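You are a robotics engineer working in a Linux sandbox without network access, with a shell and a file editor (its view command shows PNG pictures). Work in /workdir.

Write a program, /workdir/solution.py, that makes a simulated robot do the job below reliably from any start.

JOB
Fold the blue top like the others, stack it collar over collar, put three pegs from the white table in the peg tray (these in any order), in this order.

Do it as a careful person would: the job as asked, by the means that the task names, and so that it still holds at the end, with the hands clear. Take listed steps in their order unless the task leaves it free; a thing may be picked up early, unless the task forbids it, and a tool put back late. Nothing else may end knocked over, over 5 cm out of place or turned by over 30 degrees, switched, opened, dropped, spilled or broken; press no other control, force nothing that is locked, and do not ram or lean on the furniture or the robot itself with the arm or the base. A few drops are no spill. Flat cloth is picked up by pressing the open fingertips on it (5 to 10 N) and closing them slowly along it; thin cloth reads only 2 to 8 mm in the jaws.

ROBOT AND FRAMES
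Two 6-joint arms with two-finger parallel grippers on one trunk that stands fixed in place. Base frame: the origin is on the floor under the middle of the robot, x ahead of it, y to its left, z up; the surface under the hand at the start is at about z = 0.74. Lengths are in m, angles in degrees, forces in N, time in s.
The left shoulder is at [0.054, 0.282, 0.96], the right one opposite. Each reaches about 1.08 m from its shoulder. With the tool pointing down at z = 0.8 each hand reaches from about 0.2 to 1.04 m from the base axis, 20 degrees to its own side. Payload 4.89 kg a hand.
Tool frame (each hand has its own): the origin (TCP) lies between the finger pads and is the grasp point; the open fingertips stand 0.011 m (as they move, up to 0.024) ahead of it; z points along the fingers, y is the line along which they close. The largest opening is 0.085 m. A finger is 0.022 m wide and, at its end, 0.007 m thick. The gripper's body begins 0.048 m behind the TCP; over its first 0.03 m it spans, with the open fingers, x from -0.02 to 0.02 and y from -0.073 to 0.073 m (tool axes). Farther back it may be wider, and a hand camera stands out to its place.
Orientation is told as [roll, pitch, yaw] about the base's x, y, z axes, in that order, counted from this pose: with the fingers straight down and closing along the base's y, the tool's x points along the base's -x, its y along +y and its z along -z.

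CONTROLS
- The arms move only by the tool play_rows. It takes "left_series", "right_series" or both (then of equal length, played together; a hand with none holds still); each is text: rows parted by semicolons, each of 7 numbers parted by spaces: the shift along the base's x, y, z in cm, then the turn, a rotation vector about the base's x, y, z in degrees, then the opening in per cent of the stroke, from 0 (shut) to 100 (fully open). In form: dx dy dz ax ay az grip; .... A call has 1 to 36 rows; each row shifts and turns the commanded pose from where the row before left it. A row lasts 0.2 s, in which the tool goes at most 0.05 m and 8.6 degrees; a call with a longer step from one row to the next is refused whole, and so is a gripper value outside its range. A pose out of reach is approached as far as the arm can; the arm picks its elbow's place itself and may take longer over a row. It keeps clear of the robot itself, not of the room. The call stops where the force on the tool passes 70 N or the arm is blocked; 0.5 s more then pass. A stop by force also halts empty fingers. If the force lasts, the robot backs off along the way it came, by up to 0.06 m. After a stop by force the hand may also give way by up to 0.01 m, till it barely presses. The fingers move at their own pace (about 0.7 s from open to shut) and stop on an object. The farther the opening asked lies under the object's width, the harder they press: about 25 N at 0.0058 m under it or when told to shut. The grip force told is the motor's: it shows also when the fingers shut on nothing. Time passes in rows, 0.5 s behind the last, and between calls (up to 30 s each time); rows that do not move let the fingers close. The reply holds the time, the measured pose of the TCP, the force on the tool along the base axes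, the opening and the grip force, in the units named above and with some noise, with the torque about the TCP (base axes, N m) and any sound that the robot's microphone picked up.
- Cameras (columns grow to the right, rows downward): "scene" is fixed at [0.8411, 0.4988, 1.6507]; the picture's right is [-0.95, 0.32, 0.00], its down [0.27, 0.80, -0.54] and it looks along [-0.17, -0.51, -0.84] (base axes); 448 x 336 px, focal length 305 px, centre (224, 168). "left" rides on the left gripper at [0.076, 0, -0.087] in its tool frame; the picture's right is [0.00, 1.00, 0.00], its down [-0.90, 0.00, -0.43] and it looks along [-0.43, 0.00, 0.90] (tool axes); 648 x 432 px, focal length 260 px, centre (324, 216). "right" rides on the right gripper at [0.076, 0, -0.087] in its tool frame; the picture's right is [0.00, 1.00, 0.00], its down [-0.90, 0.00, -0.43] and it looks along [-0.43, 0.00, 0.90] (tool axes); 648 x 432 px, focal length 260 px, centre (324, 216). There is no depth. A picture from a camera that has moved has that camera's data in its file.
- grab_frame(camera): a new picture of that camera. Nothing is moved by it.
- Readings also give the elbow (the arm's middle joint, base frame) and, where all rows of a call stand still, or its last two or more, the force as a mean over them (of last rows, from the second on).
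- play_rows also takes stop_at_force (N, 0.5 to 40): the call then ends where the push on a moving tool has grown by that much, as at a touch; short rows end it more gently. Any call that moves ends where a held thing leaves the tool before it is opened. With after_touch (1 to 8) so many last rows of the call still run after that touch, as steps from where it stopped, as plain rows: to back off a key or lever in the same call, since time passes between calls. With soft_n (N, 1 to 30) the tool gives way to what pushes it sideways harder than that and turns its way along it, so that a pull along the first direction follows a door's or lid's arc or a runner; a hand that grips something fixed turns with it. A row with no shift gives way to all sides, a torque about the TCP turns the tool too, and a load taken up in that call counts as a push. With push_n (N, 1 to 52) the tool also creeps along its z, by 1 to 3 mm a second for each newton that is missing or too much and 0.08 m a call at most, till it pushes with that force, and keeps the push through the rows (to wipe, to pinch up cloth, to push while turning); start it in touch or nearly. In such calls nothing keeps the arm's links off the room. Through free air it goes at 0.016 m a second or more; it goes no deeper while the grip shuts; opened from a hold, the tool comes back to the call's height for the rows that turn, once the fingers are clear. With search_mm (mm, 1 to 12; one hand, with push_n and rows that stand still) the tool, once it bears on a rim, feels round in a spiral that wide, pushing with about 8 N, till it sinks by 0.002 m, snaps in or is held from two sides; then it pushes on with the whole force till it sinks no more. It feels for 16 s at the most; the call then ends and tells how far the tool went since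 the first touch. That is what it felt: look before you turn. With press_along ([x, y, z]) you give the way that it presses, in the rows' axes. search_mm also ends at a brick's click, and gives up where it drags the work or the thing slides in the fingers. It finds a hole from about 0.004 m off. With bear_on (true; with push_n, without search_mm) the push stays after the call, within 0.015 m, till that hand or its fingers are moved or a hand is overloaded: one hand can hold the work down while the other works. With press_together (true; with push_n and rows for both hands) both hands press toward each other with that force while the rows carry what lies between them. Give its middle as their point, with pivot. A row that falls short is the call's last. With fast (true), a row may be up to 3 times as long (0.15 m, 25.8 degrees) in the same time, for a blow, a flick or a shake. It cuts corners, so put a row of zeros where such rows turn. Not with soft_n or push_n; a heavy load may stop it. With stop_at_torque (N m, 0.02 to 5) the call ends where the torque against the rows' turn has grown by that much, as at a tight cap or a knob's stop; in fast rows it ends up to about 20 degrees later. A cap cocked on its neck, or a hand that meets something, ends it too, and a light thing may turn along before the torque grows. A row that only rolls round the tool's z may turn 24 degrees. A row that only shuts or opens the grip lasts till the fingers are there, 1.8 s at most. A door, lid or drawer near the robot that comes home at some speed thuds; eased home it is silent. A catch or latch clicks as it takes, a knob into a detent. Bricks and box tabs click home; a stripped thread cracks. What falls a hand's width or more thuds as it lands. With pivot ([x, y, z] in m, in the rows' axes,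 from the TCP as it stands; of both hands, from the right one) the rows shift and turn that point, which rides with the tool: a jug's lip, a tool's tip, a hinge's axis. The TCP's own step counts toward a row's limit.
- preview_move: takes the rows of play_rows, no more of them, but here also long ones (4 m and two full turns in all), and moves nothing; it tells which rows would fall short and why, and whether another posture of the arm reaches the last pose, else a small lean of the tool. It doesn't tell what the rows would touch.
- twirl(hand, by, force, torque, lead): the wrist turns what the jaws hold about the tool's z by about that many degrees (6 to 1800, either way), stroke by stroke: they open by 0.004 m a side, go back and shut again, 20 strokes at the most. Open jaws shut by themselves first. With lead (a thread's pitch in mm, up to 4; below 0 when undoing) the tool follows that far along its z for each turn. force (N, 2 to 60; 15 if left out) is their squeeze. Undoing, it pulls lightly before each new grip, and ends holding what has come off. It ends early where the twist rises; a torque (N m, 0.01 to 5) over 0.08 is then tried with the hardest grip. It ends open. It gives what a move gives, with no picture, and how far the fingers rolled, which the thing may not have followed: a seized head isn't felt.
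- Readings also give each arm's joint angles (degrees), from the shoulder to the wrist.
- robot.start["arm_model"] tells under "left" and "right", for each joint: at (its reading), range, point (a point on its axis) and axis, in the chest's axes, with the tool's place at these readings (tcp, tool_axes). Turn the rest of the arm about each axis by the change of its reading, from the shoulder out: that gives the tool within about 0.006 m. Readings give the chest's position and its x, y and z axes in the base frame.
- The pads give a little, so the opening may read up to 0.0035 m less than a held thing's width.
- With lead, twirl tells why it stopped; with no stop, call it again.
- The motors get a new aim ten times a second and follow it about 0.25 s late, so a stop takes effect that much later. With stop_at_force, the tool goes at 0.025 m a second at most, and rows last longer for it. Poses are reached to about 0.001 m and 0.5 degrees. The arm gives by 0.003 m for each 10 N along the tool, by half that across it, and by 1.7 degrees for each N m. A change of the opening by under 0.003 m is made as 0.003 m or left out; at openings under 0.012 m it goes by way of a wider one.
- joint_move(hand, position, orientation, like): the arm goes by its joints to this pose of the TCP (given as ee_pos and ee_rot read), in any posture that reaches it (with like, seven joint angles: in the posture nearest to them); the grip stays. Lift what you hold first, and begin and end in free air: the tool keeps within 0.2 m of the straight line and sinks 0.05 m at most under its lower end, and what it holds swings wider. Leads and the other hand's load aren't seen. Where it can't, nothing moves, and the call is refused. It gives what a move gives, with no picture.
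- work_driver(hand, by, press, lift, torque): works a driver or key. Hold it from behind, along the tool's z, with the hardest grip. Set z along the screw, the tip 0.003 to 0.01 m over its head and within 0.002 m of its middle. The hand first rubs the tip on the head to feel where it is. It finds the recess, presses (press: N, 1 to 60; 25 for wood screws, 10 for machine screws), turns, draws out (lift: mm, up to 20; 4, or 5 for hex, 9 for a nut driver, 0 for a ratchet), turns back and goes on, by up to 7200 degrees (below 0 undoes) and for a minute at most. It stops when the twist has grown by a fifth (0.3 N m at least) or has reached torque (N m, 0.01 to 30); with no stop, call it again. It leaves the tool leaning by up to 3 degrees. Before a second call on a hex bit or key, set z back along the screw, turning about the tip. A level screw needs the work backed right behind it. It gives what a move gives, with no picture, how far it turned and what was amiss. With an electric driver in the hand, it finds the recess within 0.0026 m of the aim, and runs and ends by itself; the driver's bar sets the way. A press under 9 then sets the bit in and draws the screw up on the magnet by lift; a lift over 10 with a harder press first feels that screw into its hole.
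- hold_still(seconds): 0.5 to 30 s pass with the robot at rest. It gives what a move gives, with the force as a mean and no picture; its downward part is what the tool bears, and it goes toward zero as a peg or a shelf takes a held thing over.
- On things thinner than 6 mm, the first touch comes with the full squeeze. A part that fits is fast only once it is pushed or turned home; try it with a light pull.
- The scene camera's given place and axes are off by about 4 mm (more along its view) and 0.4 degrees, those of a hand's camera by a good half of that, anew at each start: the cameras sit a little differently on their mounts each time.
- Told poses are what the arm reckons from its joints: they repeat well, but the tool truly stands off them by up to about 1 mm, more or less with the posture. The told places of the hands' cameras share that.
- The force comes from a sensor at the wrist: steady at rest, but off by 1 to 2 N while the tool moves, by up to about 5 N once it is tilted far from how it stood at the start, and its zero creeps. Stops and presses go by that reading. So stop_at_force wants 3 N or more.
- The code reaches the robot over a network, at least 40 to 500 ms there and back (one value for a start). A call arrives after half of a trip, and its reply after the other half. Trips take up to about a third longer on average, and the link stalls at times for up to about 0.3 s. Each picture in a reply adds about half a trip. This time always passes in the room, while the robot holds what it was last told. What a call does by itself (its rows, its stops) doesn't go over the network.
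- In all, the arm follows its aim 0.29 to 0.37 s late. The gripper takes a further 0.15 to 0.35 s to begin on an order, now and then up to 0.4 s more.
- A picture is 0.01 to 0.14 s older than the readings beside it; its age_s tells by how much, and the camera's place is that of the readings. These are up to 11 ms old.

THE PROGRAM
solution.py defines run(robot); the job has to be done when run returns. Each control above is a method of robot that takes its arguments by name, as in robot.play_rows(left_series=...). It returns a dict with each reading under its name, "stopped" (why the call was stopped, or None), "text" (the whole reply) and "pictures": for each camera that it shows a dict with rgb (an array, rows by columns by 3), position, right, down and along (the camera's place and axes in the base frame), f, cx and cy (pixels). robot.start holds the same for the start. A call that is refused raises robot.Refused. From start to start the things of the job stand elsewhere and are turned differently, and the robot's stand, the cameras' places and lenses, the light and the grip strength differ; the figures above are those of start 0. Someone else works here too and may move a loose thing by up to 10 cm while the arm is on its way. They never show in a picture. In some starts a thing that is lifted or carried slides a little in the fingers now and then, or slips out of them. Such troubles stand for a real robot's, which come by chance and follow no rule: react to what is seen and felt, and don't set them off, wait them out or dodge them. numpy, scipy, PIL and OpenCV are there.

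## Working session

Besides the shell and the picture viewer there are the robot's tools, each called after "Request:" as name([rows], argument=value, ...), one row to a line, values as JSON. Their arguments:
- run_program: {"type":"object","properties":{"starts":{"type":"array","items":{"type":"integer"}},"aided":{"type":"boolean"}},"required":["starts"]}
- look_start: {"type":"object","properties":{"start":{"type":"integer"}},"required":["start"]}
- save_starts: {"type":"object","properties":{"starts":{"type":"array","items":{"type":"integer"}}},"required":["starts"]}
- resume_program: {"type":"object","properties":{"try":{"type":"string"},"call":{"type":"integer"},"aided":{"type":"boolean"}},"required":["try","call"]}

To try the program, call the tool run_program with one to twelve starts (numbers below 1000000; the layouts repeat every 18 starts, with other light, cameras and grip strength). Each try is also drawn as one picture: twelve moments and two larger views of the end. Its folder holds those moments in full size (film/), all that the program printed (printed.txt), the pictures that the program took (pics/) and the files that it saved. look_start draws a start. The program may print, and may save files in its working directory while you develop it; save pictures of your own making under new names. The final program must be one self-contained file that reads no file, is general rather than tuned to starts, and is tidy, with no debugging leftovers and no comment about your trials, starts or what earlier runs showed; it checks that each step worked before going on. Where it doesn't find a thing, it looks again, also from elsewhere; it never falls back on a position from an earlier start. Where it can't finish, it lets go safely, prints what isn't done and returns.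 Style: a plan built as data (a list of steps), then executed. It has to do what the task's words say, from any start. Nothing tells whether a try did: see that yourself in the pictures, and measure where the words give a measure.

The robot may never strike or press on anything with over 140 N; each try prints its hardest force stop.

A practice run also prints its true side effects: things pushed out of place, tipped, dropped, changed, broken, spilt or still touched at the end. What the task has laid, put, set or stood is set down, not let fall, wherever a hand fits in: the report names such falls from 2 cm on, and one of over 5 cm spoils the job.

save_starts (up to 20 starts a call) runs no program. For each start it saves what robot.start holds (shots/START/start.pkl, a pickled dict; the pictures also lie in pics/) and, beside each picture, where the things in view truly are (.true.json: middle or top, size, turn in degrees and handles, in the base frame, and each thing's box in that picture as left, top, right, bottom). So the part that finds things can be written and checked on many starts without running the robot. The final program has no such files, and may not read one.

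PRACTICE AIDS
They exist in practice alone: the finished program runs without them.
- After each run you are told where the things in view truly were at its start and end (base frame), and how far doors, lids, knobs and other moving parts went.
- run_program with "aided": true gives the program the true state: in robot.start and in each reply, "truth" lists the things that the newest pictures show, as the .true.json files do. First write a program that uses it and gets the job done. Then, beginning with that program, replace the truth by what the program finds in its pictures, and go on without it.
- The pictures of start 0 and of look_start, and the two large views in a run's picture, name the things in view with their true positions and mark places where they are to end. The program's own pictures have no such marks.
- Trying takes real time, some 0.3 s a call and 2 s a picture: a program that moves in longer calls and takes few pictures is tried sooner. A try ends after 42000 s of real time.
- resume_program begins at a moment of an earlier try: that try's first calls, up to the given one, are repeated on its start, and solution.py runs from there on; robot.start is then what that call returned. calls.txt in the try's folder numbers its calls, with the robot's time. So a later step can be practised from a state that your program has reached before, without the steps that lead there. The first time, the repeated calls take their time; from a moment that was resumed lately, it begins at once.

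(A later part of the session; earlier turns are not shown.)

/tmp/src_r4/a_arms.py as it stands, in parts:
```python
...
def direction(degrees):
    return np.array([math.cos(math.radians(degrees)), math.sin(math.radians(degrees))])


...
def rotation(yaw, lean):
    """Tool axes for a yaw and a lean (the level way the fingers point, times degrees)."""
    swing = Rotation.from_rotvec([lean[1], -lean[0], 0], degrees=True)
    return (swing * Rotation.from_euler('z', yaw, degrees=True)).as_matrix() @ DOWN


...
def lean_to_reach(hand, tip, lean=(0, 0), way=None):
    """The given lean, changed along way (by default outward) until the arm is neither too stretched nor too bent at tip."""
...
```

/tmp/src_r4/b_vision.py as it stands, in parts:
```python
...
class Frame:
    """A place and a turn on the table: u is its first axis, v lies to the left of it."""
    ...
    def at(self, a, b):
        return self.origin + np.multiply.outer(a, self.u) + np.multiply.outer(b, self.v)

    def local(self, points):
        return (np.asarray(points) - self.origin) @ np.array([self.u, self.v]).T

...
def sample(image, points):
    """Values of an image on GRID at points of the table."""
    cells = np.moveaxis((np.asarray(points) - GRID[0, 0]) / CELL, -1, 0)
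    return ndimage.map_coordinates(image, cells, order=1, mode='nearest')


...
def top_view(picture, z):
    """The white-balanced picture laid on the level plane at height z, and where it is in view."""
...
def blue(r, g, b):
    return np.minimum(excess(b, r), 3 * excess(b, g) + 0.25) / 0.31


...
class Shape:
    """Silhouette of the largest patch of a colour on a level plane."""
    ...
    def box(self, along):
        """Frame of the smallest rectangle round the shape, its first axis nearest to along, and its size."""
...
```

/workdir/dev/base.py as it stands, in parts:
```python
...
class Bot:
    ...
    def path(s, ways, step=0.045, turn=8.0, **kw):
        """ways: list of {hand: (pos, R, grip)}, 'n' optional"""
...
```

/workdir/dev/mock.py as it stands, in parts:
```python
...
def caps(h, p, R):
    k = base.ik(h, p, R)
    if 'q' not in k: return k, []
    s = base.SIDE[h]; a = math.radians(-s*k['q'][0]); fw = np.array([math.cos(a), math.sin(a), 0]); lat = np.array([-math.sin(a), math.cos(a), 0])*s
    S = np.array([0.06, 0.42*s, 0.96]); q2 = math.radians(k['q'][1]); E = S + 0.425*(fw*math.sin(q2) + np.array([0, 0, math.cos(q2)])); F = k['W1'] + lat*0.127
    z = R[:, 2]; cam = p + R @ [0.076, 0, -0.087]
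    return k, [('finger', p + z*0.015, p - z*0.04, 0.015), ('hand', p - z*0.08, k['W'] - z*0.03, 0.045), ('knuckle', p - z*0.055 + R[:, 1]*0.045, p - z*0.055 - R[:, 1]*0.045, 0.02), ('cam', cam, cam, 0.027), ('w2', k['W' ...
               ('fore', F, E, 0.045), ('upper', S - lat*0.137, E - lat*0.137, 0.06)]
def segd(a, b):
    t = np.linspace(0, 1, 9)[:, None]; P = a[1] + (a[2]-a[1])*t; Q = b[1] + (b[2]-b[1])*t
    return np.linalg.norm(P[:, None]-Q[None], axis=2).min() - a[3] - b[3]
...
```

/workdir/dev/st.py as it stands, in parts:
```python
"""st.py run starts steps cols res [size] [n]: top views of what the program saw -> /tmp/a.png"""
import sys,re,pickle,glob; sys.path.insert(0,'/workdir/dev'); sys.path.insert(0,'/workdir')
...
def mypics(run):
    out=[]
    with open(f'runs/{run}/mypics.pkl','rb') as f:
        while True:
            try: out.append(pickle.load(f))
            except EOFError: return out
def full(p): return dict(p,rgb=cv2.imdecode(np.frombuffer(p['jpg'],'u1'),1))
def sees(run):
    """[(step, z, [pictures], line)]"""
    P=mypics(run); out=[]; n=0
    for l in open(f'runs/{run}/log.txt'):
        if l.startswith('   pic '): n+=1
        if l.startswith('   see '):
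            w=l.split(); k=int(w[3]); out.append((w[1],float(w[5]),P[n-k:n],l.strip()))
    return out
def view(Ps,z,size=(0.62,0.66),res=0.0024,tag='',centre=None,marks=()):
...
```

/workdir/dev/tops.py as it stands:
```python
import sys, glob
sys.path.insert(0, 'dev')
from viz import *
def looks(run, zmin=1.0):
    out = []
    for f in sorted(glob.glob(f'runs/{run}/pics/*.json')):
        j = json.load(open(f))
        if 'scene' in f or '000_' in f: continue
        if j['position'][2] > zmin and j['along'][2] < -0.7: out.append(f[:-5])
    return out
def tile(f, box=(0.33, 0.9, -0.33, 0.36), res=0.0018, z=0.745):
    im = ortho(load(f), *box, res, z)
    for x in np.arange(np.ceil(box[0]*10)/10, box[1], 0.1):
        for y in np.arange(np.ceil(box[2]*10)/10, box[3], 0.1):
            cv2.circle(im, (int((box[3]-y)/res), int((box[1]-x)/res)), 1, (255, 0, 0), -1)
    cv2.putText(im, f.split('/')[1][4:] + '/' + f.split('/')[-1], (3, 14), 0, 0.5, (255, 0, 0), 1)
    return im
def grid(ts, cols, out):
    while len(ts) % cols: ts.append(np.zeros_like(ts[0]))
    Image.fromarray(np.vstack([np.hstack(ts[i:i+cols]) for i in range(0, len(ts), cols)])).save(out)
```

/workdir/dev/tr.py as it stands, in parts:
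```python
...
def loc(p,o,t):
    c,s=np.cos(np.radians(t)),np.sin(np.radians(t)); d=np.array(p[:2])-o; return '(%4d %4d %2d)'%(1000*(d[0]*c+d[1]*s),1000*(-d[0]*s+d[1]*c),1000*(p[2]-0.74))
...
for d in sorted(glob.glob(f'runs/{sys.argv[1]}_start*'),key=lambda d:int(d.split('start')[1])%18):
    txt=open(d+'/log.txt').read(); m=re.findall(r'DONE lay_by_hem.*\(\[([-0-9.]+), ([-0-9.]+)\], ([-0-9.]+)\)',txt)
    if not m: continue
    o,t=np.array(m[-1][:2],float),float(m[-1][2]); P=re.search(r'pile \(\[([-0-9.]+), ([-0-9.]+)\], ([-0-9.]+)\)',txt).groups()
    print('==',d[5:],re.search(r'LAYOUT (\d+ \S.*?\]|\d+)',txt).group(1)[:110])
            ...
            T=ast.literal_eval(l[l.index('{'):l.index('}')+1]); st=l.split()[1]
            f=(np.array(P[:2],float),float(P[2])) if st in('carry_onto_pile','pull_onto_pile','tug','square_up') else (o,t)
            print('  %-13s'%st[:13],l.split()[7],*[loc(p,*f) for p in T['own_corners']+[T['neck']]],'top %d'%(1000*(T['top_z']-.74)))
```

```bash
cd /workdir; cat > /tmp/c.py <<'E'
import sys; sys.path.insert(0,'/workdir/dev'); sys.path.insert(0,'/workdir')
from mock import *; import solution as S
def pose(h,tip,yaw,lean=(0,0)):
    lean=S.lean_to_reach(h,tip,lean); R=S.rotation(yaw,lean); return np.array(tip)-0.024*R[:,2],R
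def clear(l,r):
    (kl,cl),(kr,cr)=caps('left',*l),caps('right',*r)
    ds=sorted((round(segd(a,b),3),a[0],b[0]) for a in cl for b in cr); return ds[:3],kl['q'],kr['q']
for name,pl in (('L10',S.Frame((0.38,0.498),-20)),('L6',S.Frame((0.39,0.477),-20)),('L6b',S.Frame((0.36,0.477),-20)),('L6c',S.Frame((0.37,0.46),-10))):
  for k in (45,70,90):
    for a,z in ((0.01,1.25),(-0.005,1.22)):
        print(name,k,a,*clear(pose('left',[*pl.at(a,0.148),z],pl.turn-k),pose('right',[*pl.at(a,-0.148),z],pl.turn+k)))
E
python3 /tmp/c.py | sed 's/np.float64//g'; sed -n 1,40p dev/base.py
```

```text
L10 45 0.01 [((0.036), 'upper', 'cam'), ((0.07), 'upper', 'w1'), ((0.07), 'upper', 'w2')] [ -47.2   -7.2   77.2   70.    90.  -112.2] [60.9 38.9 25.7 86.6 90.  35.9]
L10 45 -0.005 [((0.031), 'upper', 'cam'), ((0.052), 'upper', 'w1'), ((0.052), 'upper', 'w2')] [ -49.2   -9.8   83.9   74.1   90.  -114.2] [61.9 41.  24.7 83.7 90.  36.9]
L10 70 0.01 [((0.059), 'upper', 'cam'), ((0.07), 'upper', 'w1'), ((0.07), 'upper', 'w2')] [ -47.2   -7.2   77.2   70.    90.  -137.2] [60.9 38.9 25.7 86.6 90.  10.9]
L10 70 -0.005 [((0.05), 'upper', 'cam'), ((0.052), 'upper', 'w1'), ((0.052), 'upper', 'w2')] [ -49.2   -9.8   83.9   74.1   90.  -139.2] [61.9 41.  24.7 83.7 90.  11.9]
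L10 90 0.01 [((0.07), 'upper', 'w1'), ((0.07), 'upper', 'w2'), ((0.08), 'upper', 'hand')] [ -47.2   -7.2   77.2   70.    90.  -157.2] [60.9 38.9 25.7 86.6 90.  -9.1]
L10 90 -0.005 [((0.052), 'upper', 'w1'), ((0.052), 'upper', 'w2'), ((0.074), 'upper', 'cam')] [ -49.2   -9.8   83.9   74.1   90.  -159.2] [61.9 41.  24.7 83.7 90.  -8.1]
L6 45 0.01 [((0.056), 'upper', 'cam'), ((0.091), 'upper', 'w1'), ((0.091), 'upper', 'w2')] [ -44.2   -7.3   77.3   69.9   90.  -109.2] [59.5 38.8 24.3 82.1 90.  34.5]
L6 45 -0.005 [((0.051), 'upper', 'cam'), ((0.075), 'upper', 'w1'), ((0.075), 'upper', 'w2')] [ -46.1  -10.    84.1   74.1   90.  -111.1] [60.6 40.8 23.7 79.4 90.  35.6]
L6 70 0.01 [((0.08), 'upper', 'cam'), ((0.091), 'upper', 'w1'), ((0.091), 'upper', 'w2')] [ -44.2   -7.3   77.3   69.9   90.  -134.2] [59.5 38.8 24.3 82.1 90.   9.5]
L6 70 -0.005 [((0.072), 'upper', 'cam'), ((0.075), 'upper', 'w1'), ((0.075), 'upper', 'w2')] [ -46.1  -10.    84.1   74.1   90.  -136.1] [60.6 40.8 23.7 79.4 90.  10.6]
L6 90 0.01 [((0.091), 'upper', 'w1'), ((0.091), 'upper', 'w2'), ((0.097), 'upper', 'knuckle')] [ -44.2   -7.3   77.3   69.9   90.  -154.2] [ 59.5  38.8  24.3  82.1  90.  -10.5]
L6 90 -0.005 [((0.075), 'upper', 'w1'), ((0.075), 'upper', 'w2'), ((0.092), 'upper', 'knuckle')] [ -46.1  -10.    84.1   74.1   90.  -156.1] [60.6 40.8 23.7 79.4 90.  -9.4]
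L6b 45 0.01 [((0.036), 'upper', 'cam'), ((0.077), 'upper', 'w1'), ((0.077), 'upper', 'w2')] [ -47.3  -11.    80.2   69.3   90.  -112.3] [61.4 37.4 26.3 81.6 90.  36.4]
L6b 45 -0.005 [((0.031), 'upper', 'cam'), ((0.06), 'upper', 'w1'), ((0.06), 'upper', 'w2')] [ -49.4  -13.6   86.9   73.3   90.  -114.4] [62.5 39.5 25.5 79.  90.  37.5]
L6b 70 0.01 [((0.058), 'upper', 'cam'), ((0.077), 'upper', 'w1'), ((0.077), 'upper', 'w2')] [ -47.3  -11.    80.2   69.3   90.  -137.3] [61.4 37.4 26.3 81.6 90.  11.4]
L6b 70 -0.005 [((0.049), 'upper', 'cam'), ((0.06), 'upper', 'w1'), ((0.06), 'upper', 'w2')] [ -49.4  -13.6   86.9   73.3   90.  -139.4] [62.5 39.5 25.5 79.  90.  12.5]
L6b 90 0.01 [((0.077), 'upper', 'w1'), ((0.077), 'upper', 'w2'), ((0.081), 'upper', 'knuckle')] [ -47.3  -11.    80.2   69.3   90.  -157.3] [61.4 37.4 26.3 81.6 90.  -8.6]
L6b 90 -0.005 [((0.06), 'upper', 'w1'), ((0.06), 'upper', 'w2'), ((0.073), 'upper', 'cam')] [ -49.4  -13.6   86.9   73.3   90.  -159.4] [62.5 39.5 25.5 79.  90.  -7.5]
L6c 45 0.01 [((0.087), 'upper', 'cam'), ((0.112), 'upper', 'w1'), ((0.112), 'upper', 'w2')] [ -48.1  -13.3   82.    68.7   90.  -103.1] [58.3 38.1 24.  78.1 90.  23.3]
L6c 45 -0.005 [((0.079), 'upper', 'cam'), ((0.098), 'upper', 'w1'), ((0.098), 'upper', 'w2')] [ -50.1  -16.2   88.7   72.5   90.  -105.1] [59.4 39.2 25.1 76.3 90.  24.4]
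L6c 70 0.01 [((0.112), 'upper', 'w1'), ((0.112), 'upper', 'w2'), ((0.115), 'upper', 'cam')] [ -48.1  -13.3   82.    68.7   90.  -128.1] [58.3 38.1 24.  78.1 90.  -1.7]
L6c 70 -0.005 [((0.098), 'upper', 'w1'), ((0.098), 'upper', 'w2'), ((0.104), 'upper', 'cam')] [ -50.1  -16.2   88.7   72.5   90.  -130.1] [59.4 39.2 25.1 76.3 90.  -0.6]
L6c 90 0.01 [((0.112), 'upper', 'w1'), ((0.112), 'upper', 'w2'), ((0.115), 'upper', 'knuckle')] [ -48.1  -13.3   82.    68.7   90.  -148.1] [ 58.3  38.1  24.   78.1  90.  -21.7]
L6c 90 -0.005 [((0.098), 'upper', 'w1'), ((0.098), 'upper', 'w2'), ((0.107), 'upper', 'knuckle')] [ -50.1  -16.2   88.7   72.5   90.  -150.1] [ 59.4  39.2  25.1  76.3  90.  -20.6]
import math, time, json
import numpy as np
import cv2
from scipy.spatial.transform import Rotation as Rot

R0 = np.diag([-1.0, 1.0, -1.0])
def ori(yaw=0.0, pitch=0.0, roll=0.0):
    return Rot.from_euler('xyz', [roll, pitch, yaw], degrees=True).as_matrix() @ R0

class Bot:
    def __init__(s, robot):
        s.r = robot; s.s = robot.start
        s.grip = {h: min(100.0, s.s[h+'_grip_width']/0.085*100) for h in ('left','right')}
        for h in s.grip:
            if s.s[h+'_finger_force'] > 5: s.grip[h] = 0.0
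        s.t0 = time.time()
    def pos(s, h): return np.array(s.s[h+'_ee_pos'], float)
    def rot(s, h):
        r, p, y = s.s[h+'_ee_rot']; return ori(y, p, r)
    def take(s, rep):
        s.s = {**s.s, **rep}; return rep
    def log(s, tag=''):
        print('%-14s t=%.1f wall=%.0f' % (tag, s.s['t'], time.time()-s.t0), *['| %s %s %s F%s w%.4f ff%.0f' % (h[0], s.s[h+'_ee_pos'], s.s[h+'_ee_rot'], s.s[h+'_force'], s.s[h+'_grip_width'], s.s[h+'_finger_force']) for h in ('left','right')], s.s.get('stopped'))
    def truth(s):
        for t in s.s.get('truth', []) or []:
            if isinstance(t, dict) and 'blue' in t.get('name',''): return t
    def path(s, ways, step=0.045, turn=8.0, **kw):
        """ways: list of {hand: (pos, R, grip)}, 'n' optional"""
        hands = [h for h in ('left','right') if any(h in w for w in ways)]
        cur = {h: (s.pos(h), s.rot(h), s.grip[h]) for h in hands}
        rows = {h: [] for h in hands}
        for w in ways:
            n = w.get('n', 1); nxt = {}
            for h in hands:
                p, R, g = (list(w.get(h, ())) + [None]*3)[:3]
                p = cur[h][0] if p is None else np.array(p, float)
                R = cur[h][1] if R is None else R
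                g = cur[h][2] if g is None else g
                nxt[h] = (p, R, g)
                rv = Rot.from_matrix(R @ cur[h][1].T).as_rotvec(degrees=True)
```

```bash
cd /workdir; python3 dev/tr.py 016 fold_sleeves,fold_in_half | grep -A3 'start50'; cat > /tmp/col.py <<'E'
import sys,ast; sys.path.insert(0,'/workdir/dev'); sys.path.insert(0,'/workdir')
from st import *
def find_collar(picture, z, frame):
    rgb, seen = S.top_view(picture, z)
    grey = cv2.GaussianBlur(np.log(rgb[..., 2] + 0.05), (0, 0), 0.7)
    arc = np.array([S.direction(frame.turn + t) for t in range(120, 241, 6)])
    necks = frame.at(*np.mgrid[0.04:0.15:0.003, -0.08:0.081:0.003].reshape(2, -1))
    best=None
    for r in (0.058,0.064):
        inner, on, outer = (S.sample(grey, necks[:, None] + arc * (r + d)) for d in (-0.007, 0, 0.007))
        score = np.tanh(((inner + outer) / 2 - on) / 0.05).mean(1)
        if best is None or score.max()>best[0]: best=(score.max(), necks[score.argmax()], r, np.percentile(score,99))
    return best
ts=[]
for d in sorted(glob.glob('runs/01[67]_start*')):
    if not glob.glob(d+'/mypics.pkl'): continue
    txt=open(d+'/log.txt').read(); P=re.search(r'pile \(\[([-0-9.]+), ([-0-9.]+)\], ([-0-9.]+)\)',txt).groups(); pile=S.Frame(np.array(P[:2],float),float(P[2]))
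    L=[x for x in sees(d[5:]) if x[0] in('pull_onto_pile','carry_onto_pile','tug')]
    if not L: continue
    y=[p for p in mypics(d[5:]) if p['step']==L[0][0]][0]; ys=S.Shape([full(y)],S.yellow,0.775); yf,ysz=ys.box(pile.u); yr=cv2.minAreaRect(ys.rim.astype('f4'))[1]
    for st,z,Ps,l in L[:1]+L[1:][-1:]:
        p=full(Ps[0]); top=S.Shape([p],S.blue,0.798); f,size=top.box(pile.u); T=ast.literal_eval(l[l.index('{'):l.index('}')+1])
        sc,c,r,p99=find_collar(p,0.803,f); loc=f.local(top.rim); stick=np.maximum(loc.max(0)-size/2,-loc.min(0)-size/2)
        rgb,_=S.top_view(p,0.803); g=cv2.GaussianBlur(np.log(rgb[...,2]+0.05),(0,0),1.5); gm=np.hypot(*np.gradient(g)); m=(top.depth>0.012)&(cv2.dilate((S.blue(*cv2.split(rgb))<0.5).astype('u1'),np.ones((9,9)))==0)
        mk=f.local(top.marks).mean(0) if len(top.marks) else np.zeros(2); C=f.local(np.array(T['corners'])[:,:2]); ext=np.ptp(C,axis=0)
        print('%-13s L%-2d %-5s'%(d[5:],int(d.split('start')[1])%18,st[:5]),'yel',ysz.round(3),'box',size.round(3),'true',ext.round(3),'fill %.2f'%(top.area/size.prod()),'stick',stick.round(3),'collar %.2f'%sc,f.local(c).round(3),r,'neck',f.local(T['neck'][:2]).round(3),'marks',len(top.marks),mk.round(3),'rough %.1f'%(1000*gm[m].mean()),'top %d'%(1000*(T['top_z']-.781)))
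        ts.append(view(Ps,0.8,(0.3,0.3),0.0012,f'{d[5:]} {st[:4]} {sc:.2f}',centre=f.origin,marks=[c]))
h,w=ts[0].shape[:2]; grid([cv2.resize(t,(w,h)) for t in ts],6,'/tmp/a.png')
E
python3 /tmp/col.py
```

```text
== 016_start50 14 [0.096, 0.096, 0.16, 0.07, 0.052, 0, 0.92, 0.022, 0]
  fold_sleeves  0.092 ( 445   19 15) ( 441   -8 16) ( 106    3 24) ( 155   52 15) (  16    5 -20) top 48
  fold_in_half  0.090 ( 444   20 15) ( 439   -9 17) ( 108    4 20) ( 160   52 12) (  54   -3  5) top 39
  fold_in_half  0.051 ( 444   24 10) ( 440   -2  9) ( 404   29  7) ( 349   72 25) ( 499    0  3) top 45
016_start20   L2  pull_ yel [0.225 0.202] box [0.226 0.214] true [0.244 0.199] fill 0.92 stick [0.011 0.005] collar 0.83 [ 0.07  -0.005] 0.058 neck [0.071 0.004] marks 254 [-0.084  0.004] rough 25.4 top 53
016_start20   L2  tug   yel [0.225 0.202] box [0.228 0.214] true [0.248 0.199] fill 0.93 stick [0.01  0.006] collar 0.86 [0.073 0.001] 0.058 neck [0.075 0.004] marks 254 [-0.085  0.004] rough 24.7 top 38
016_start21   L3  pull_ yel [0.224 0.201] box [0.224 0.212] true [0.23  0.211] fill 0.95 stick [0.005 0.007] collar 0.67 [0.103 0.007] 0.058 neck [0.096 0.005] marks 268 [-0.068  0.008] rough 26.7 top 42
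016_start21   L3  tug   yel [0.224 0.201] box [0.219 0.214] true [0.225 0.213] fill 0.96 stick [0.004 0.006] collar 0.86 [ 0.097 -0.011] 0.058 neck [ 0.098 -0.006] marks 261 [-0.058  0.004] rough 34.4 top 42
016_start26   L8  pull_ yel [0.225 0.202] box [0.22  0.207] true [0.212 0.219] fill 0.97 stick [0.005 0.006] collar 0.76 [0.118 0.022] 0.058 neck [0.106 0.007] marks 279 [-0.05   0.012] rough 21.5 top 42
016_start26   L8  tug   yel [0.225 0.202] box [0.223 0.206] true [0.214 0.212] fill 0.98 stick [0.005 0.004] collar 0.73 [ 0.148 -0.005] 0.064 neck [ 0.106 -0.002] marks 250 [-0.054  0.01 ] rough 20.0 top 40
016_start27   L9  pull_ yel [0.226 0.203] box [0.218 0.222] true [0.223 0.228] fill 0.95 stick [0.008 0.006] collar 0.78 [ 0.091 -0.017] 0.058 neck [ 0.089 -0.02 ] marks 241 [-0.06  -0.004] rough 19.0 top 47
016_start27   L9  tug   yel [0.226 0.203] box [0.218 0.227] true [0.219 0.247] fill 0.95 stick [0.008 0.006] collar 0.86 [ 0.088 -0.026] 0.058 neck [ 0.09  -0.023] marks 215 [-0.064 -0.003] rough 22.0 top 47
016_start29   L11 pull_ yel [0.222 0.2  ] box [0.217 0.208] true [0.236 0.2  ] fill 0.86 stick [0.01  0.005] collar 0.90 [0.073 0.001] 0.058 neck [0.077 0.007] marks 241 [-0.081  0.02 ] rough 24.4 top 45
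016_start29   L11 tug   yel [0.222 0.2  ] box [0.218 0.207] true [0.232 0.2  ] fill 0.89 stick [0.013 0.005] collar 0.82 [ 0.094 -0.008] 0.058 neck [ 0.095 -0.003] marks 297 [-0.062  0.017] rough 31.8 top 44
016_start31   L13 pull_ yel [0.229 0.206] box [0.214 0.239] true [0.179 0.23 ] fill 0.83 stick [0.008 0.003] collar 0.54 [0.058 0.055] 0.064 neck [0.098 0.083] marks 67 [-0.079  0.067] rough 31.8 top 57
016_start31   L13 tug   yel [0.229 0.206] box [0.229 0.222] true [0.198 0.223] fill 0.88 stick [0.008 0.009] collar 0.68 [0.04  0.016] 0.064 neck [0.088 0.063] marks 123 [-0.088  0.039] rough 39.5 top 63
016_start36   L0  pull_ yel [0.224 0.2  ] box [0.221 0.336] true [0.235 0.395] fill 0.74 stick [0.005 0.007] collar 0.96 [0.049 0.019] 0.058 neck [0.064 0.026] marks 0 [0. 0.] rough 25.5 top 29
016_start36   L0  tug   yel [0.224 0.2  ] box [0.215 0.288] true [0.266 0.336] fill 0.75 stick [0.012 0.012] collar 0.66 [ 0.073 -0.002] 0.058 neck [0.093 0.001] marks 0 [0. 0.] rough 29.5 top 53
016_start40   L4  pull_ yel [0.224 0.202] box [0.22  0.236] true [0.216 0.242] fill 0.95 stick [0.004 0.007] collar 0.92 [ 0.094 -0.02 ] 0.058 neck [ 0.099 -0.027] marks 256 [-0.058 -0.013] rough 18.3 top 41
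016_start40   L4  tug   yel [0.224 0.202] box [0.219 0.235] true [0.211 0.247] fill 0.95 stick [0.004 0.008] collar 0.94 [ 0.106 -0.035] 0.064 neck [ 0.102 -0.039] marks 254 [-0.054 -0.015] rough 23.4 top 42
016_start41   L5  pull_ yel [0.224 0.203] box [0.212 0.228] true [0.221 0.21 ] fill 0.93 stick [0.005 0.006] collar 0.89 [ 0.106 -0.02 ] 0.058 neck [ 0.094 -0.02 ] marks 260 [-0.046 -0.002] rough 24.7 top 45
016_start41   L5  tug   yel [0.224 0.203] box [0.212 0.222] true [0.221 0.218] fill 0.95 stick [0.006 0.003] collar 0.79 [ 0.112 -0.02 ] 0.058 neck [ 0.101 -0.02 ] marks 269 [-0.041 -0.003] rough 31.2 top 45
016_start50   L14 pull_ yel [0.225 0.204] box [0.218 0.237] true [0.218 0.228] fill 0.94 stick [0.008 0.009] collar 0.87 [ 0.112 -0.017] 0.058 neck [ 0.116 -0.016] marks 258 [-0.034 -0.002] rough 22.6 top 45
016_start50   L14 tug   yel [0.225 0.204] box [0.232 0.23 ] true [0.212 0.232] fill 0.93 stick [0.006 0.007] collar 0.94 [ 0.127 -0.005] 0.064 neck [ 0.114 -0.   ] marks 325 [-0.029  0.008] rough 14.8 top 45
017_start235  L1  carry yel [0.227 0.204] box [0.227 0.215] true [0.226 0.225] fill 0.97 stick [0.007 0.008] collar 0.95 [ 0.103 -0.008] 0.058 neck [ 0.106 -0.003] marks 318 [-0.053  0.011] rough 22.1 top 43
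017_start47   L11 carry yel [0.224 0.201] box [0.21  0.214] true [0.204 0.209] fill 0.98 stick [0.008 0.004] collar 0.83 [0.1   0.046] 0.064 neck [0.096 0.053] marks 340 [-0.063  0.047] rough 45.9 top 54
017_start48   L12 carry yel [0.226 0.204] box [0.238 0.227] true [0.262 0.218] fill 0.96 stick [0.015 0.003] collar 0.89 [0.073 0.031] 0.058 neck [0.083 0.035] marks 264 [-0.086  0.02 ] rough 14.7 top 41
017_start51   L15 pull_ yel [0.223 0.2  ] box [0.218 0.22 ] true [0.227 0.223] fill 0.96 stick [0.004 0.008] collar 0.96 [ 0.1   -0.005] 0.058 neck [ 0.106 -0.002] marks 264 [-0.057  0.002] rough 23.6 top 36
017_start52   L16 carry yel [0.225 0.202] box [0.232 0.215] true [0.226 0.201] fill 0.87 stick [0.011 0.005] collar 0.59 [0.112 0.019] 0.058 neck [0.021 0.095] marks 0 [0. 0.] rough 48.7 top 67
017_start53   L17 carry yel [0.222 0.201] box [0.219 0.203] true [0.242 0.193] fill 0.98 stick [0.012 0.003] collar 0.88 [0.094 0.019] 0.058 neck [0.099 0.018] marks 293 [-0.065  0.025] rough 20.2 top 39
017_start54   L0  pull_ yel [0.224 0.202] box [0.22  0.231] true [0.223 0.221] fill 0.97 stick [0.003 0.006] collar 0.97 [ 0.097 -0.014] 0.058 neck [ 0.1   -0.018] marks 268 [-0.056  0.002] rough 28.9 top 39
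017_start59   L5  carry yel [0.224 0.202] box [0.222 0.233] true [0.229 0.219] fill 0.98 stick [0.004 0.005] collar 0.81 [ 0.091 -0.044] 0.058 neck [ 0.1  -0.04] marks 332 [-0.051  0.001] rough 38.5 top 42
017_start68   L14 pull_ yel [0.223 0.202] box [0.218 0.225] true [0.235 0.227] fill 0.98 stick [0.005 0.007] collar 0.83 [ 0.118 -0.005] 0.058 neck [ 0.118 -0.004] marks 282 [-0.036  0.012] rough 20.5 top 40
```

View /tmp/a.png

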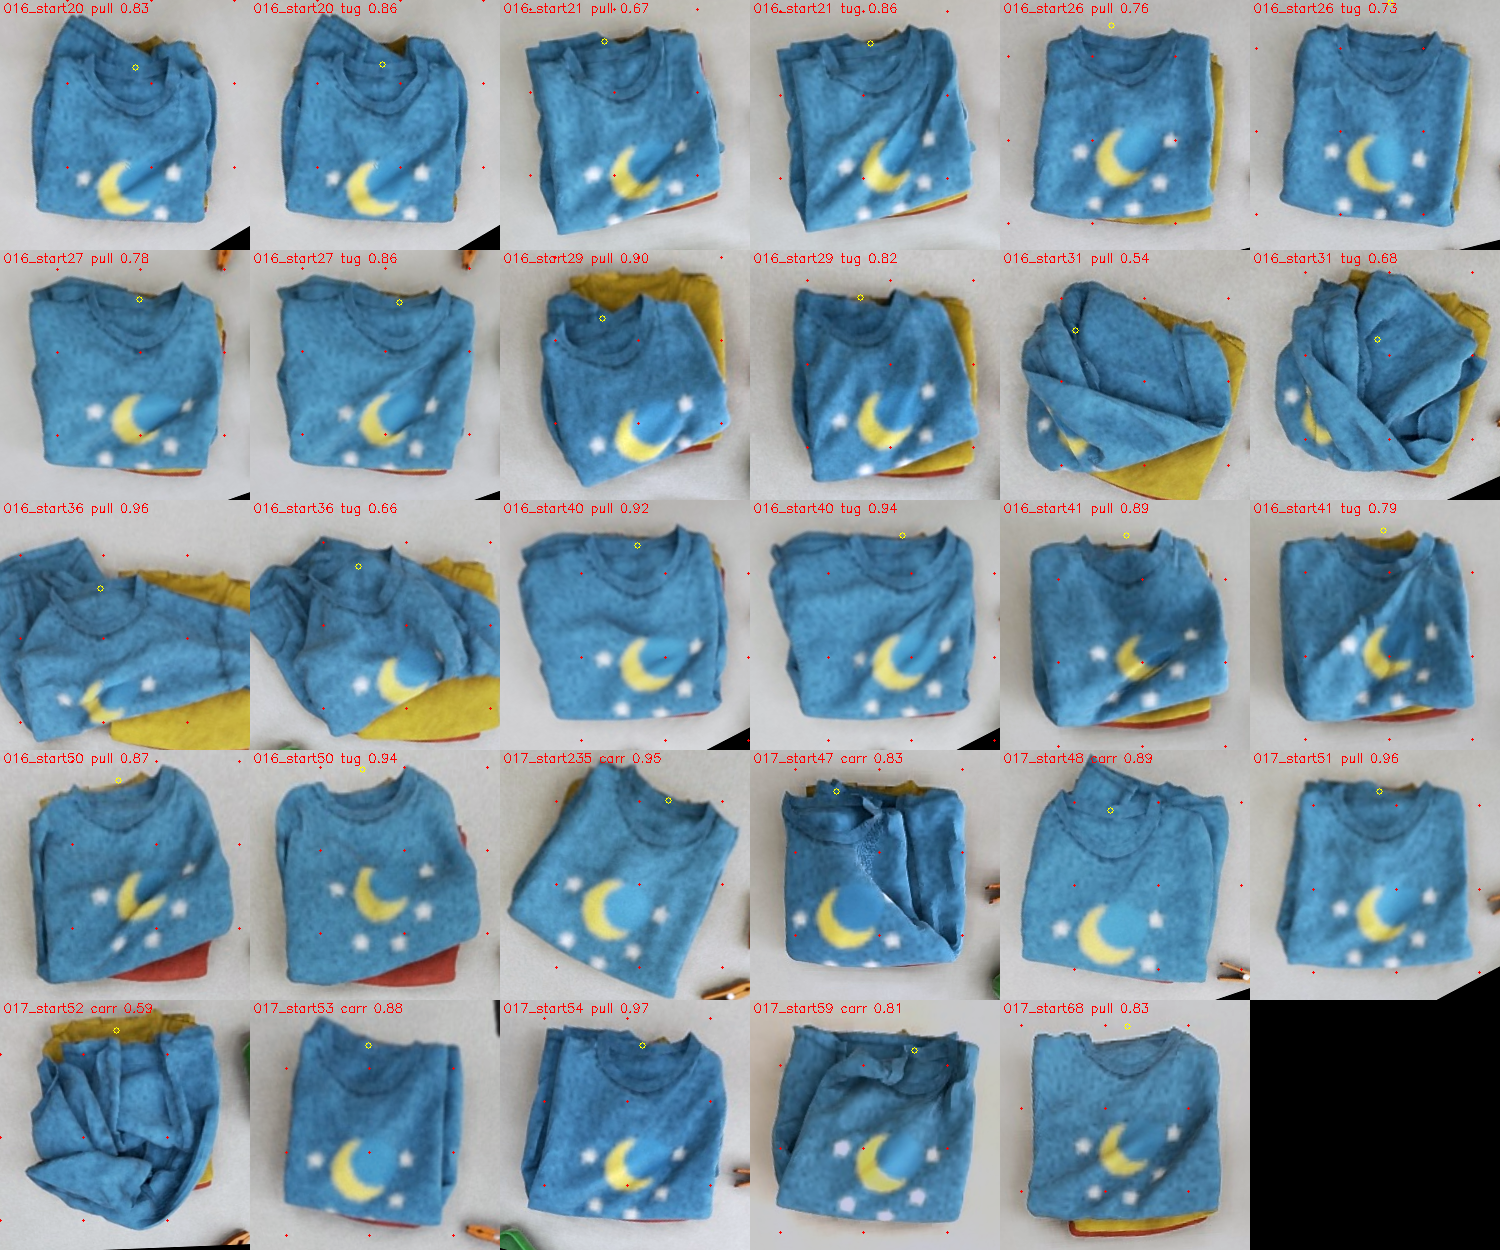

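```bash
cd /workdir; for d in runs/01[67]_start*; do echo -n "$d L$(( ${d##*start} % 18 )): "; grep -A6 'STEP take_corner' $d/log.txt | grep 'mv.*0.836' | sed 's/.*| l \[\([^]]*\)\] F\[[^]]*\] \(w[0-9.]*\).*/\2/' | tr '\n' ' '; echo; done; grep -A7 'STEP take_corner' runs/017_start235/log.txt | cut -c1-260; sed -n 262,290p src/d_job.py
```

```text
runs/016_start20 L2: w0.0080 
runs/016_start21 L3: w0.0081 
runs/016_start26 L8: w0.0080 
runs/016_start27 L9: w0.0000 w0.0092 
runs/016_start29 L11: w0.0000 w0.0097 
runs/016_start31 L13: w0.0086 
runs/016_start36 L0: w0.0079 
runs/016_start40 L4: w0.0068 
runs/016_start41 L5: w0.0084 
runs/016_start42 L6: w0.0068 
runs/016_start46 L10: w0.0081 
runs/016_start50 L14: w0.0077 
runs/017_start235 L1: w0.0000 w0.0000 w0.0084 
runs/017_start43 L7: w0.0079 
runs/017_start47 L11: w0.0084 
runs/017_start48 L12: w0.0072 
runs/017_start51 L15: w0.0072 
runs/017_start52 L16: w0.0085 
runs/017_start53 L17: w0.0072 
runs/017_start54 L0: w0.0080 
runs/017_start59 L5: w0.0084 
runs/017_start60 L6: w0.0085 
runs/017_start64 L10: w0.0080 
runs/017_start68 L14: w0.0084 
STEP take_corner
   mv t=82.8 wall=243 | l [0.549, 0.416, 1.1, 15.0, 0.0, 0.0] F[0.0, -0.3, 0.6] w0.0851 | r [0.548, -0.5, 1.08, 45.0, 0.0, 0.0] F[0.2, 0.2, 0.3] w0.0851 
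   pic 14 left take_corner
   see take_corner n 1 z 0.780 area 0.034 marks 313 whole True {'centre': [0.548, 0.42, 0.771], 'corners': [[0.604, 0.337, 0.755], [0.623, 0.533, 0.774], [0.493, 0.515, 0.755], [0.465, 0.308, 0.749]], 'own_corners': [[0.503, 0.312, 0.746], [0.591, 0.413, 0.746
   mv t=87.2 wall=260 | l [0.55, 0.417, 0.86, 5.0, 0.0, 0.0] F[0.0, 0.0, 0.7] w0.0608 | r [0.538, -0.38, 1.02, 90.0, 0.0, 0.0] F[0.2, 0.0, -0.5] w0.0851 
   mv t=96.1 wall=459 | l [0.538, 0.18, 0.836, 0.0, 0.0, 0.0] F[0.3, -0.3, 0.1] w0.0000 | r [0.538, -0.08, 1.05, 90.0, 0.0, 0.0] F[-0.1, -0.2, 0.2] w0.0851 
FAILED take_corner the left hand lost its hold
   mv t=98.9 wall=466 | l [0.538, 0.18, 0.95, 0.0, 0.0, 0.0] F[0.4, 0.0, -0.6] w0.0400 | r [0.538, -0.08, 1.05, 90.0, 0.0, 0.0] F[-0.2, -0.2, 0.4] w0.0851 
STEP take_corner
   mv t=102.5 wall=476 | l [0.55, 0.417, 1.1, 15.0, 0.0, 0.0] F[0.2, 0.0, -0.4] w0.0848 | r [0.538, -0.5, 1.08, 45.0, 0.0, 0.0] F[0.2, 0.1, 0.2] w0.0851 
   pic 15 left take_corner
   see take_corner n 1 z 0.780 area 0.034 marks 218 whole True {'centre': [0.549, 0.422, 0.768], 'corners': [[0.604, 0.339, 0.756], [0.629, 0.53, 0.769], [0.442, 0.45, 0.745], [0.469, 0.307, 0.751]], 'own_corners': [[0.503, 0.312, 0.746], [0.593, 0.414, 0.746]
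   mv t=106.5 wall=489 | l [0.549, 0.416, 0.86, 4.0, 0.0, 0.0] F[-0.1, 0.2, 0.4] w0.0608 | r [0.538, -0.38, 1.02, 90.0, 0.0, 0.0] F[0.2, -0.4, 0.1] w0.0851 
   mv t=115.4 wall=665 | l [0.538, 0.18, 0.836, 0.0, 0.0, 0.0] F[0.2, -0.4, 0.6] w0.0000 | r [0.538, -0.08, 1.05, 90.0, 0.0, 0.0] F[0.2, -0.1, 0.1] w0.0851 
FAILED take_corner the left hand lost its hold
   mv t=118.2 wall=676 | l [0.538, 0.18, 0.95, 0.0, 0.0, 0.0] F[0.0, -0.4, -0.5] w0.0400 | r [0.538, -0.08, 1.05, 90.0, 0.0, 0.0] F[0.2, 0.0, 0.0] w0.0851 
STEP take_corner
   mv t=120.9 wall=687 | l [0.549, 0.416, 1.1, 15.0, 0.0, 0.0] F[0.0, -0.1, -0.2] w0.0851 | r [0.538, -0.5, 1.08, 45.0, 0.0, 0.0] F[0.4, 0.5, 0.1] w0.0851 
   pic 16 left take_corner
   see take_corner n 1 z 0.780 area 0.033 marks 201 whole True {'centre': [0.547, 0.417, 0.771], 'corners': [[0.655, 0.424, 0.761], [0.61, 0.531, 0.764], [0.431, 0.445, 0.747], [0.477, 0.305, 0.75]], 'own_corners': [[0.502, 0.311, 0.746], [0.594, 0.413, 0.746]
   mv t=125.3 wall=704 | l [0.549, 0.416, 0.86, 4.0, 0.0, 0.0] F[0.0, 0.2, 0.4] w0.0596 | r [0.538, -0.38, 1.02, 90.0, 0.0, 0.0] F[0.6, 0.0, 0.2] w0.0851 
   mv t=133.3 wall=1423 | l [0.538, 0.18, 0.836, 0.0, 0.0, 0.0] F[0.1, -0.3, -0.3] w0.0084 | r [0.538, -0.08, 1.05, 90.0, 0.0, 0.0] F[0.3, 0.4, -0.4] w0.0851 
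   pic 17 right take_corner
   see take_corner n 1 z 0.745 area 0.059 marks 0 whole True {'centre': [0.535, 0.14, 0.792], 'corners': [[0.638, 0.15, 0.751], [0.482, 0.228, 0.819], [0.433, 0.123, 0.765], [0.593, -0.044, 0.742]], 'own_corners': [[0.479, 0.049, 0.742], [0.585, -0.037, 0.742]

    def scan_for_pegs(self, wanted):
        """Looks over the table, from further places while fewer loose pegs than wanted show."""
        pictures = []
        for shift, apart in ((0.05, 0.6), (0.4, 0.45), (-0.15, 0.45)):
            y = min(self.pile.origin[1] + shift, self.end - 0.45)
            pictures += self.overlook(Frame((np.clip(self.edge + 0.2, 0.48, 0.75), max(y, -0.3)), 0), 0, apart)
            self.tray.see(pictures)
            pegs = self.loose_pegs(pictures)
            if len(pegs) >= wanted:
                break
        return pegs

    def take_peg(self, peg, destination):
        """Picks up the peg with the hand that reaches both it and the destination best. Returns that hand."""
        hand = min(HANDS, key=lambda h: max(0.86, *distance(h, [peg.origin, destination])) + 0.001 * SIDE[h])
        pegs = self.loose_pegs([self.peer(hand, peg.origin, peg.ground + 0.19, destination)])
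        if not pegs:
            raise Failed('the peg is no longer where it was')
        peg = min(pegs, key=lambda p: np.linalg.norm(p.origin - peg.origin))
        self.go({hand: [To(peg.origin, peg.ground + 0.06, jaw_yaw(peg.v, heading(hand, peg.origin)), jaws=0.045),
                        To(z=peg.ground + 0.0045), To(z=peg.ground + 0.005, jaws=0.008, rows=4)]})
        if self.arms.width(hand) < 0.012:
            self.go({hand: [To(jaws=0.045, rows=2), To(z=0.9)]})
            raise Failed('the fingers missed the peg')
        return hand

    def set_peg_down(self, hand, xy, yaw, z):
        width = self.arms.width(hand)
```

```bash
cd /workdir; for s in 017_start68 016_start50 017_start47 017_start59 017_start54; do echo == $s; grep 'DONE lay_by_hem' runs/$s/log.txt;  grep -A14 'STEP fold_in_half' runs/$s/log.txt | grep -v '   pic\|   see' | sed '/^DONE/q' | sed 's/F\[[^]]*\]//g; s/\.0,/,/g' | cut -c1-200; done
```

```text
== 017_start68
DONE lay_by_hem  ([0.594, 0.062], 0.7) None
STEP fold_in_half
   mv t=223.4 wall=6171 | l [0.669, 0.129, 0.758, -88, 0, -12.0]  w0.0031 | r [0.664, -0.015, 0.758, 92, -0, 12.0]  w0.0045 
   mv t=225.0 wall=6257 | l [0.745, 0.144, 0.764, -88, 0, -12.0]  w0.0031 | r [0.752, -0.024, 0.764, 92, -0, 12.0]  w0.0048 
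   mv t=229.3 wall=6495 | l [0.826, 0.254, 1.13, -88, 1, -0.0]  w0.0851 | r [0.842, -0.126, 1.13, 92, 10, 2.0]  w0.0848 
   mv t=235.7 wall=6804 | l [0.668, 0.129, 0.758, -88, 0, -12.0]  w0.0048 | r [0.67, -0.015, 0.758, 92, -0, 12.0]  w0.0045 
   note strip [0.594, 0.054] 2.377 hem 0.486 start 0.06 overhang 0.058 back 0.135
   mv t=239.8 wall=7119 | l [0.896, 0.151, 0.778, -88, 0, -12.0]  w0.0048 | r [0.903, -0.017, 0.778, 92, 1, 13.0]  w0.0045 
   mv t=244.7 wall=7241 | l [0.832, 0.254, 1.13, -88, 2, -0.0]  w0.0851 | r [0.848, -0.126, 1.13, 92, 11, 2.0]  w0.0851 
DONE fold_in_half  ([0.85, 0.071], 5.2) [0.238, 0.229]
== 016_start50
DONE lay_by_hem  ([0.612, 0.066], -1.9) None
STEP fold_in_half
   mv t=214.8 wall=5268 | l [0.672, 0.139, 0.758, -92, -0, -12.0]  w0.0025 | r [0.662, -0.005, 0.758, 88, 0, 12.0]  w0.0047 
   note strip [0.612, 0.069] -2.135 hem 0.479 start 0.055 overhang 0.038
   mv t=216.2 wall=5331 | l [0.728, 0.148, 0.764, -92, -0, -12.0]  w0.0025 | r [0.722, -0.019, 0.764, 88, 0, 12.0]  w0.0047 
   mv t=220.2 wall=5418 | l [0.859, 0.25, 1.13, -92, 7, -0.0]  w0.0853 | r [0.845, -0.13, 1.13, 88, 10, 2.0]  w0.0853 
   mv t=226.9 wall=5607 | l [0.692, 0.138, 0.758, -92, -0, -12.0]  w0.0043 | r [0.68, -0.006, 0.758, 88, 0, 12.0]  w0.0043 
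   mv t=230.4 wall=5830 | l [1.042, 0.137, 0.778, -92, 24, -16.0]  w0.0043 | r [1.036, -0.031, 0.778, 88, 32, 20.0]  w0.0043 
   mv t=234.3 wall=6002 | l [0.986, 0.245, 1.13, -92, 29, -1.0]  w0.0853 | r [0.972, -0.135, 1.13, 88, 32, 5.0]  w0.0853 
DONE fold_in_half the folded top measures 0.237 by 0.232 m ([0.988, 0.067], 4.7) [0.237, 0.232]
== 017_start47
DONE lay_by_hem  ([0.594, 0.116], -6.9) None
STEP fold_in_half
   mv t=247.6 wall=6580 | l [0.644, 0.158, 0.758, -94, -1, -12.0]  w0.0032 | r [0.652, 0.014, 0.758, 86, 1, 12.0]  w0.0040 
   note strip [0.591, 0.09] -3.77 hem 0.491 start 0.057 overhang 0.005 back 0.125
   mv t=251.7 wall=6968 | l [0.914, 0.153, 0.778, -94, -1, -12.0]  w0.0032 | r [0.903, -0.015, 0.778, 86, 2, 12.0]  w0.0040 
   mv t=256.6 wall=7113 | l [0.861, 0.262, 1.13, -94, 6, -0.0]  w0.0853 | r [0.836, -0.117, 1.13, 86, 9, 2.0]  w0.0853 
DONE fold_in_half  ([0.848, 0.045], -3.6) [0.231, 0.216]
== 017_start59
DONE lay_by_hem  ([0.547, 0.127], -2.0) None
STEP fold_in_half
   mv t=228.1 wall=6367 | l [0.604, 0.208, 0.758, -93, -1, -12.0]  w0.0040 | r [0.59, 0.065, 0.758, 87, 1, 12.0]  w0.0033 
   note strip [0.548, 0.139] -2.925 hem 0.485 start 0.049 overhang 0.0 back 0.105
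   mv t=232.1 wall=6790 | l [0.891, 0.206, 0.778, -93, -1, -12.0]  w0.0040 | r [0.883, 0.038, 0.778, 87, 2, 13.0]  w0.0033 
   mv t=236.3 wall=7009 | l [0.837, 0.315, 1.13, -93, 1, 0.0]  w0.0851 | r [0.818, -0.065, 1.13, 87, 10, 3.0]  w0.0851 
DONE fold_in_half  ([0.829, 0.148], 2.8) [0.234, 0.229]
== 017_start54
DONE lay_by_hem  ([0.602, 0.012], -1.3) None
STEP fold_in_half
   mv t=273.4 wall=6371 | l [0.654, 0.083, 0.758, -91, -0, -12.0]  w0.0035 | r [0.656, -0.061, 0.758, 89, 0, 12.0]  w0.0065 
   note strip [0.602, 0.012] -0.886 hem 0.49 start 0.053 overhang -0.002 back 0.115
   mv t=277.6 wall=6781 | l [0.933, 0.091, 0.778, -91, 3, -13.0]  w0.0035 | r [0.931, -0.077, 0.778, 89, 3, 13.0]  w0.0065 
   mv t=282.7 wall=7072 | l [0.875, 0.198, 1.13, -91, 11, -1.0]  w0.0853 | r [0.869, -0.182, 1.13, 89, 11, 1.0]  w0.0853 
DONE fold_in_half the folded top measures 0.233 by 0.237 m ([0.876, 0.013], -0.8) [0.233, 0.237]
```

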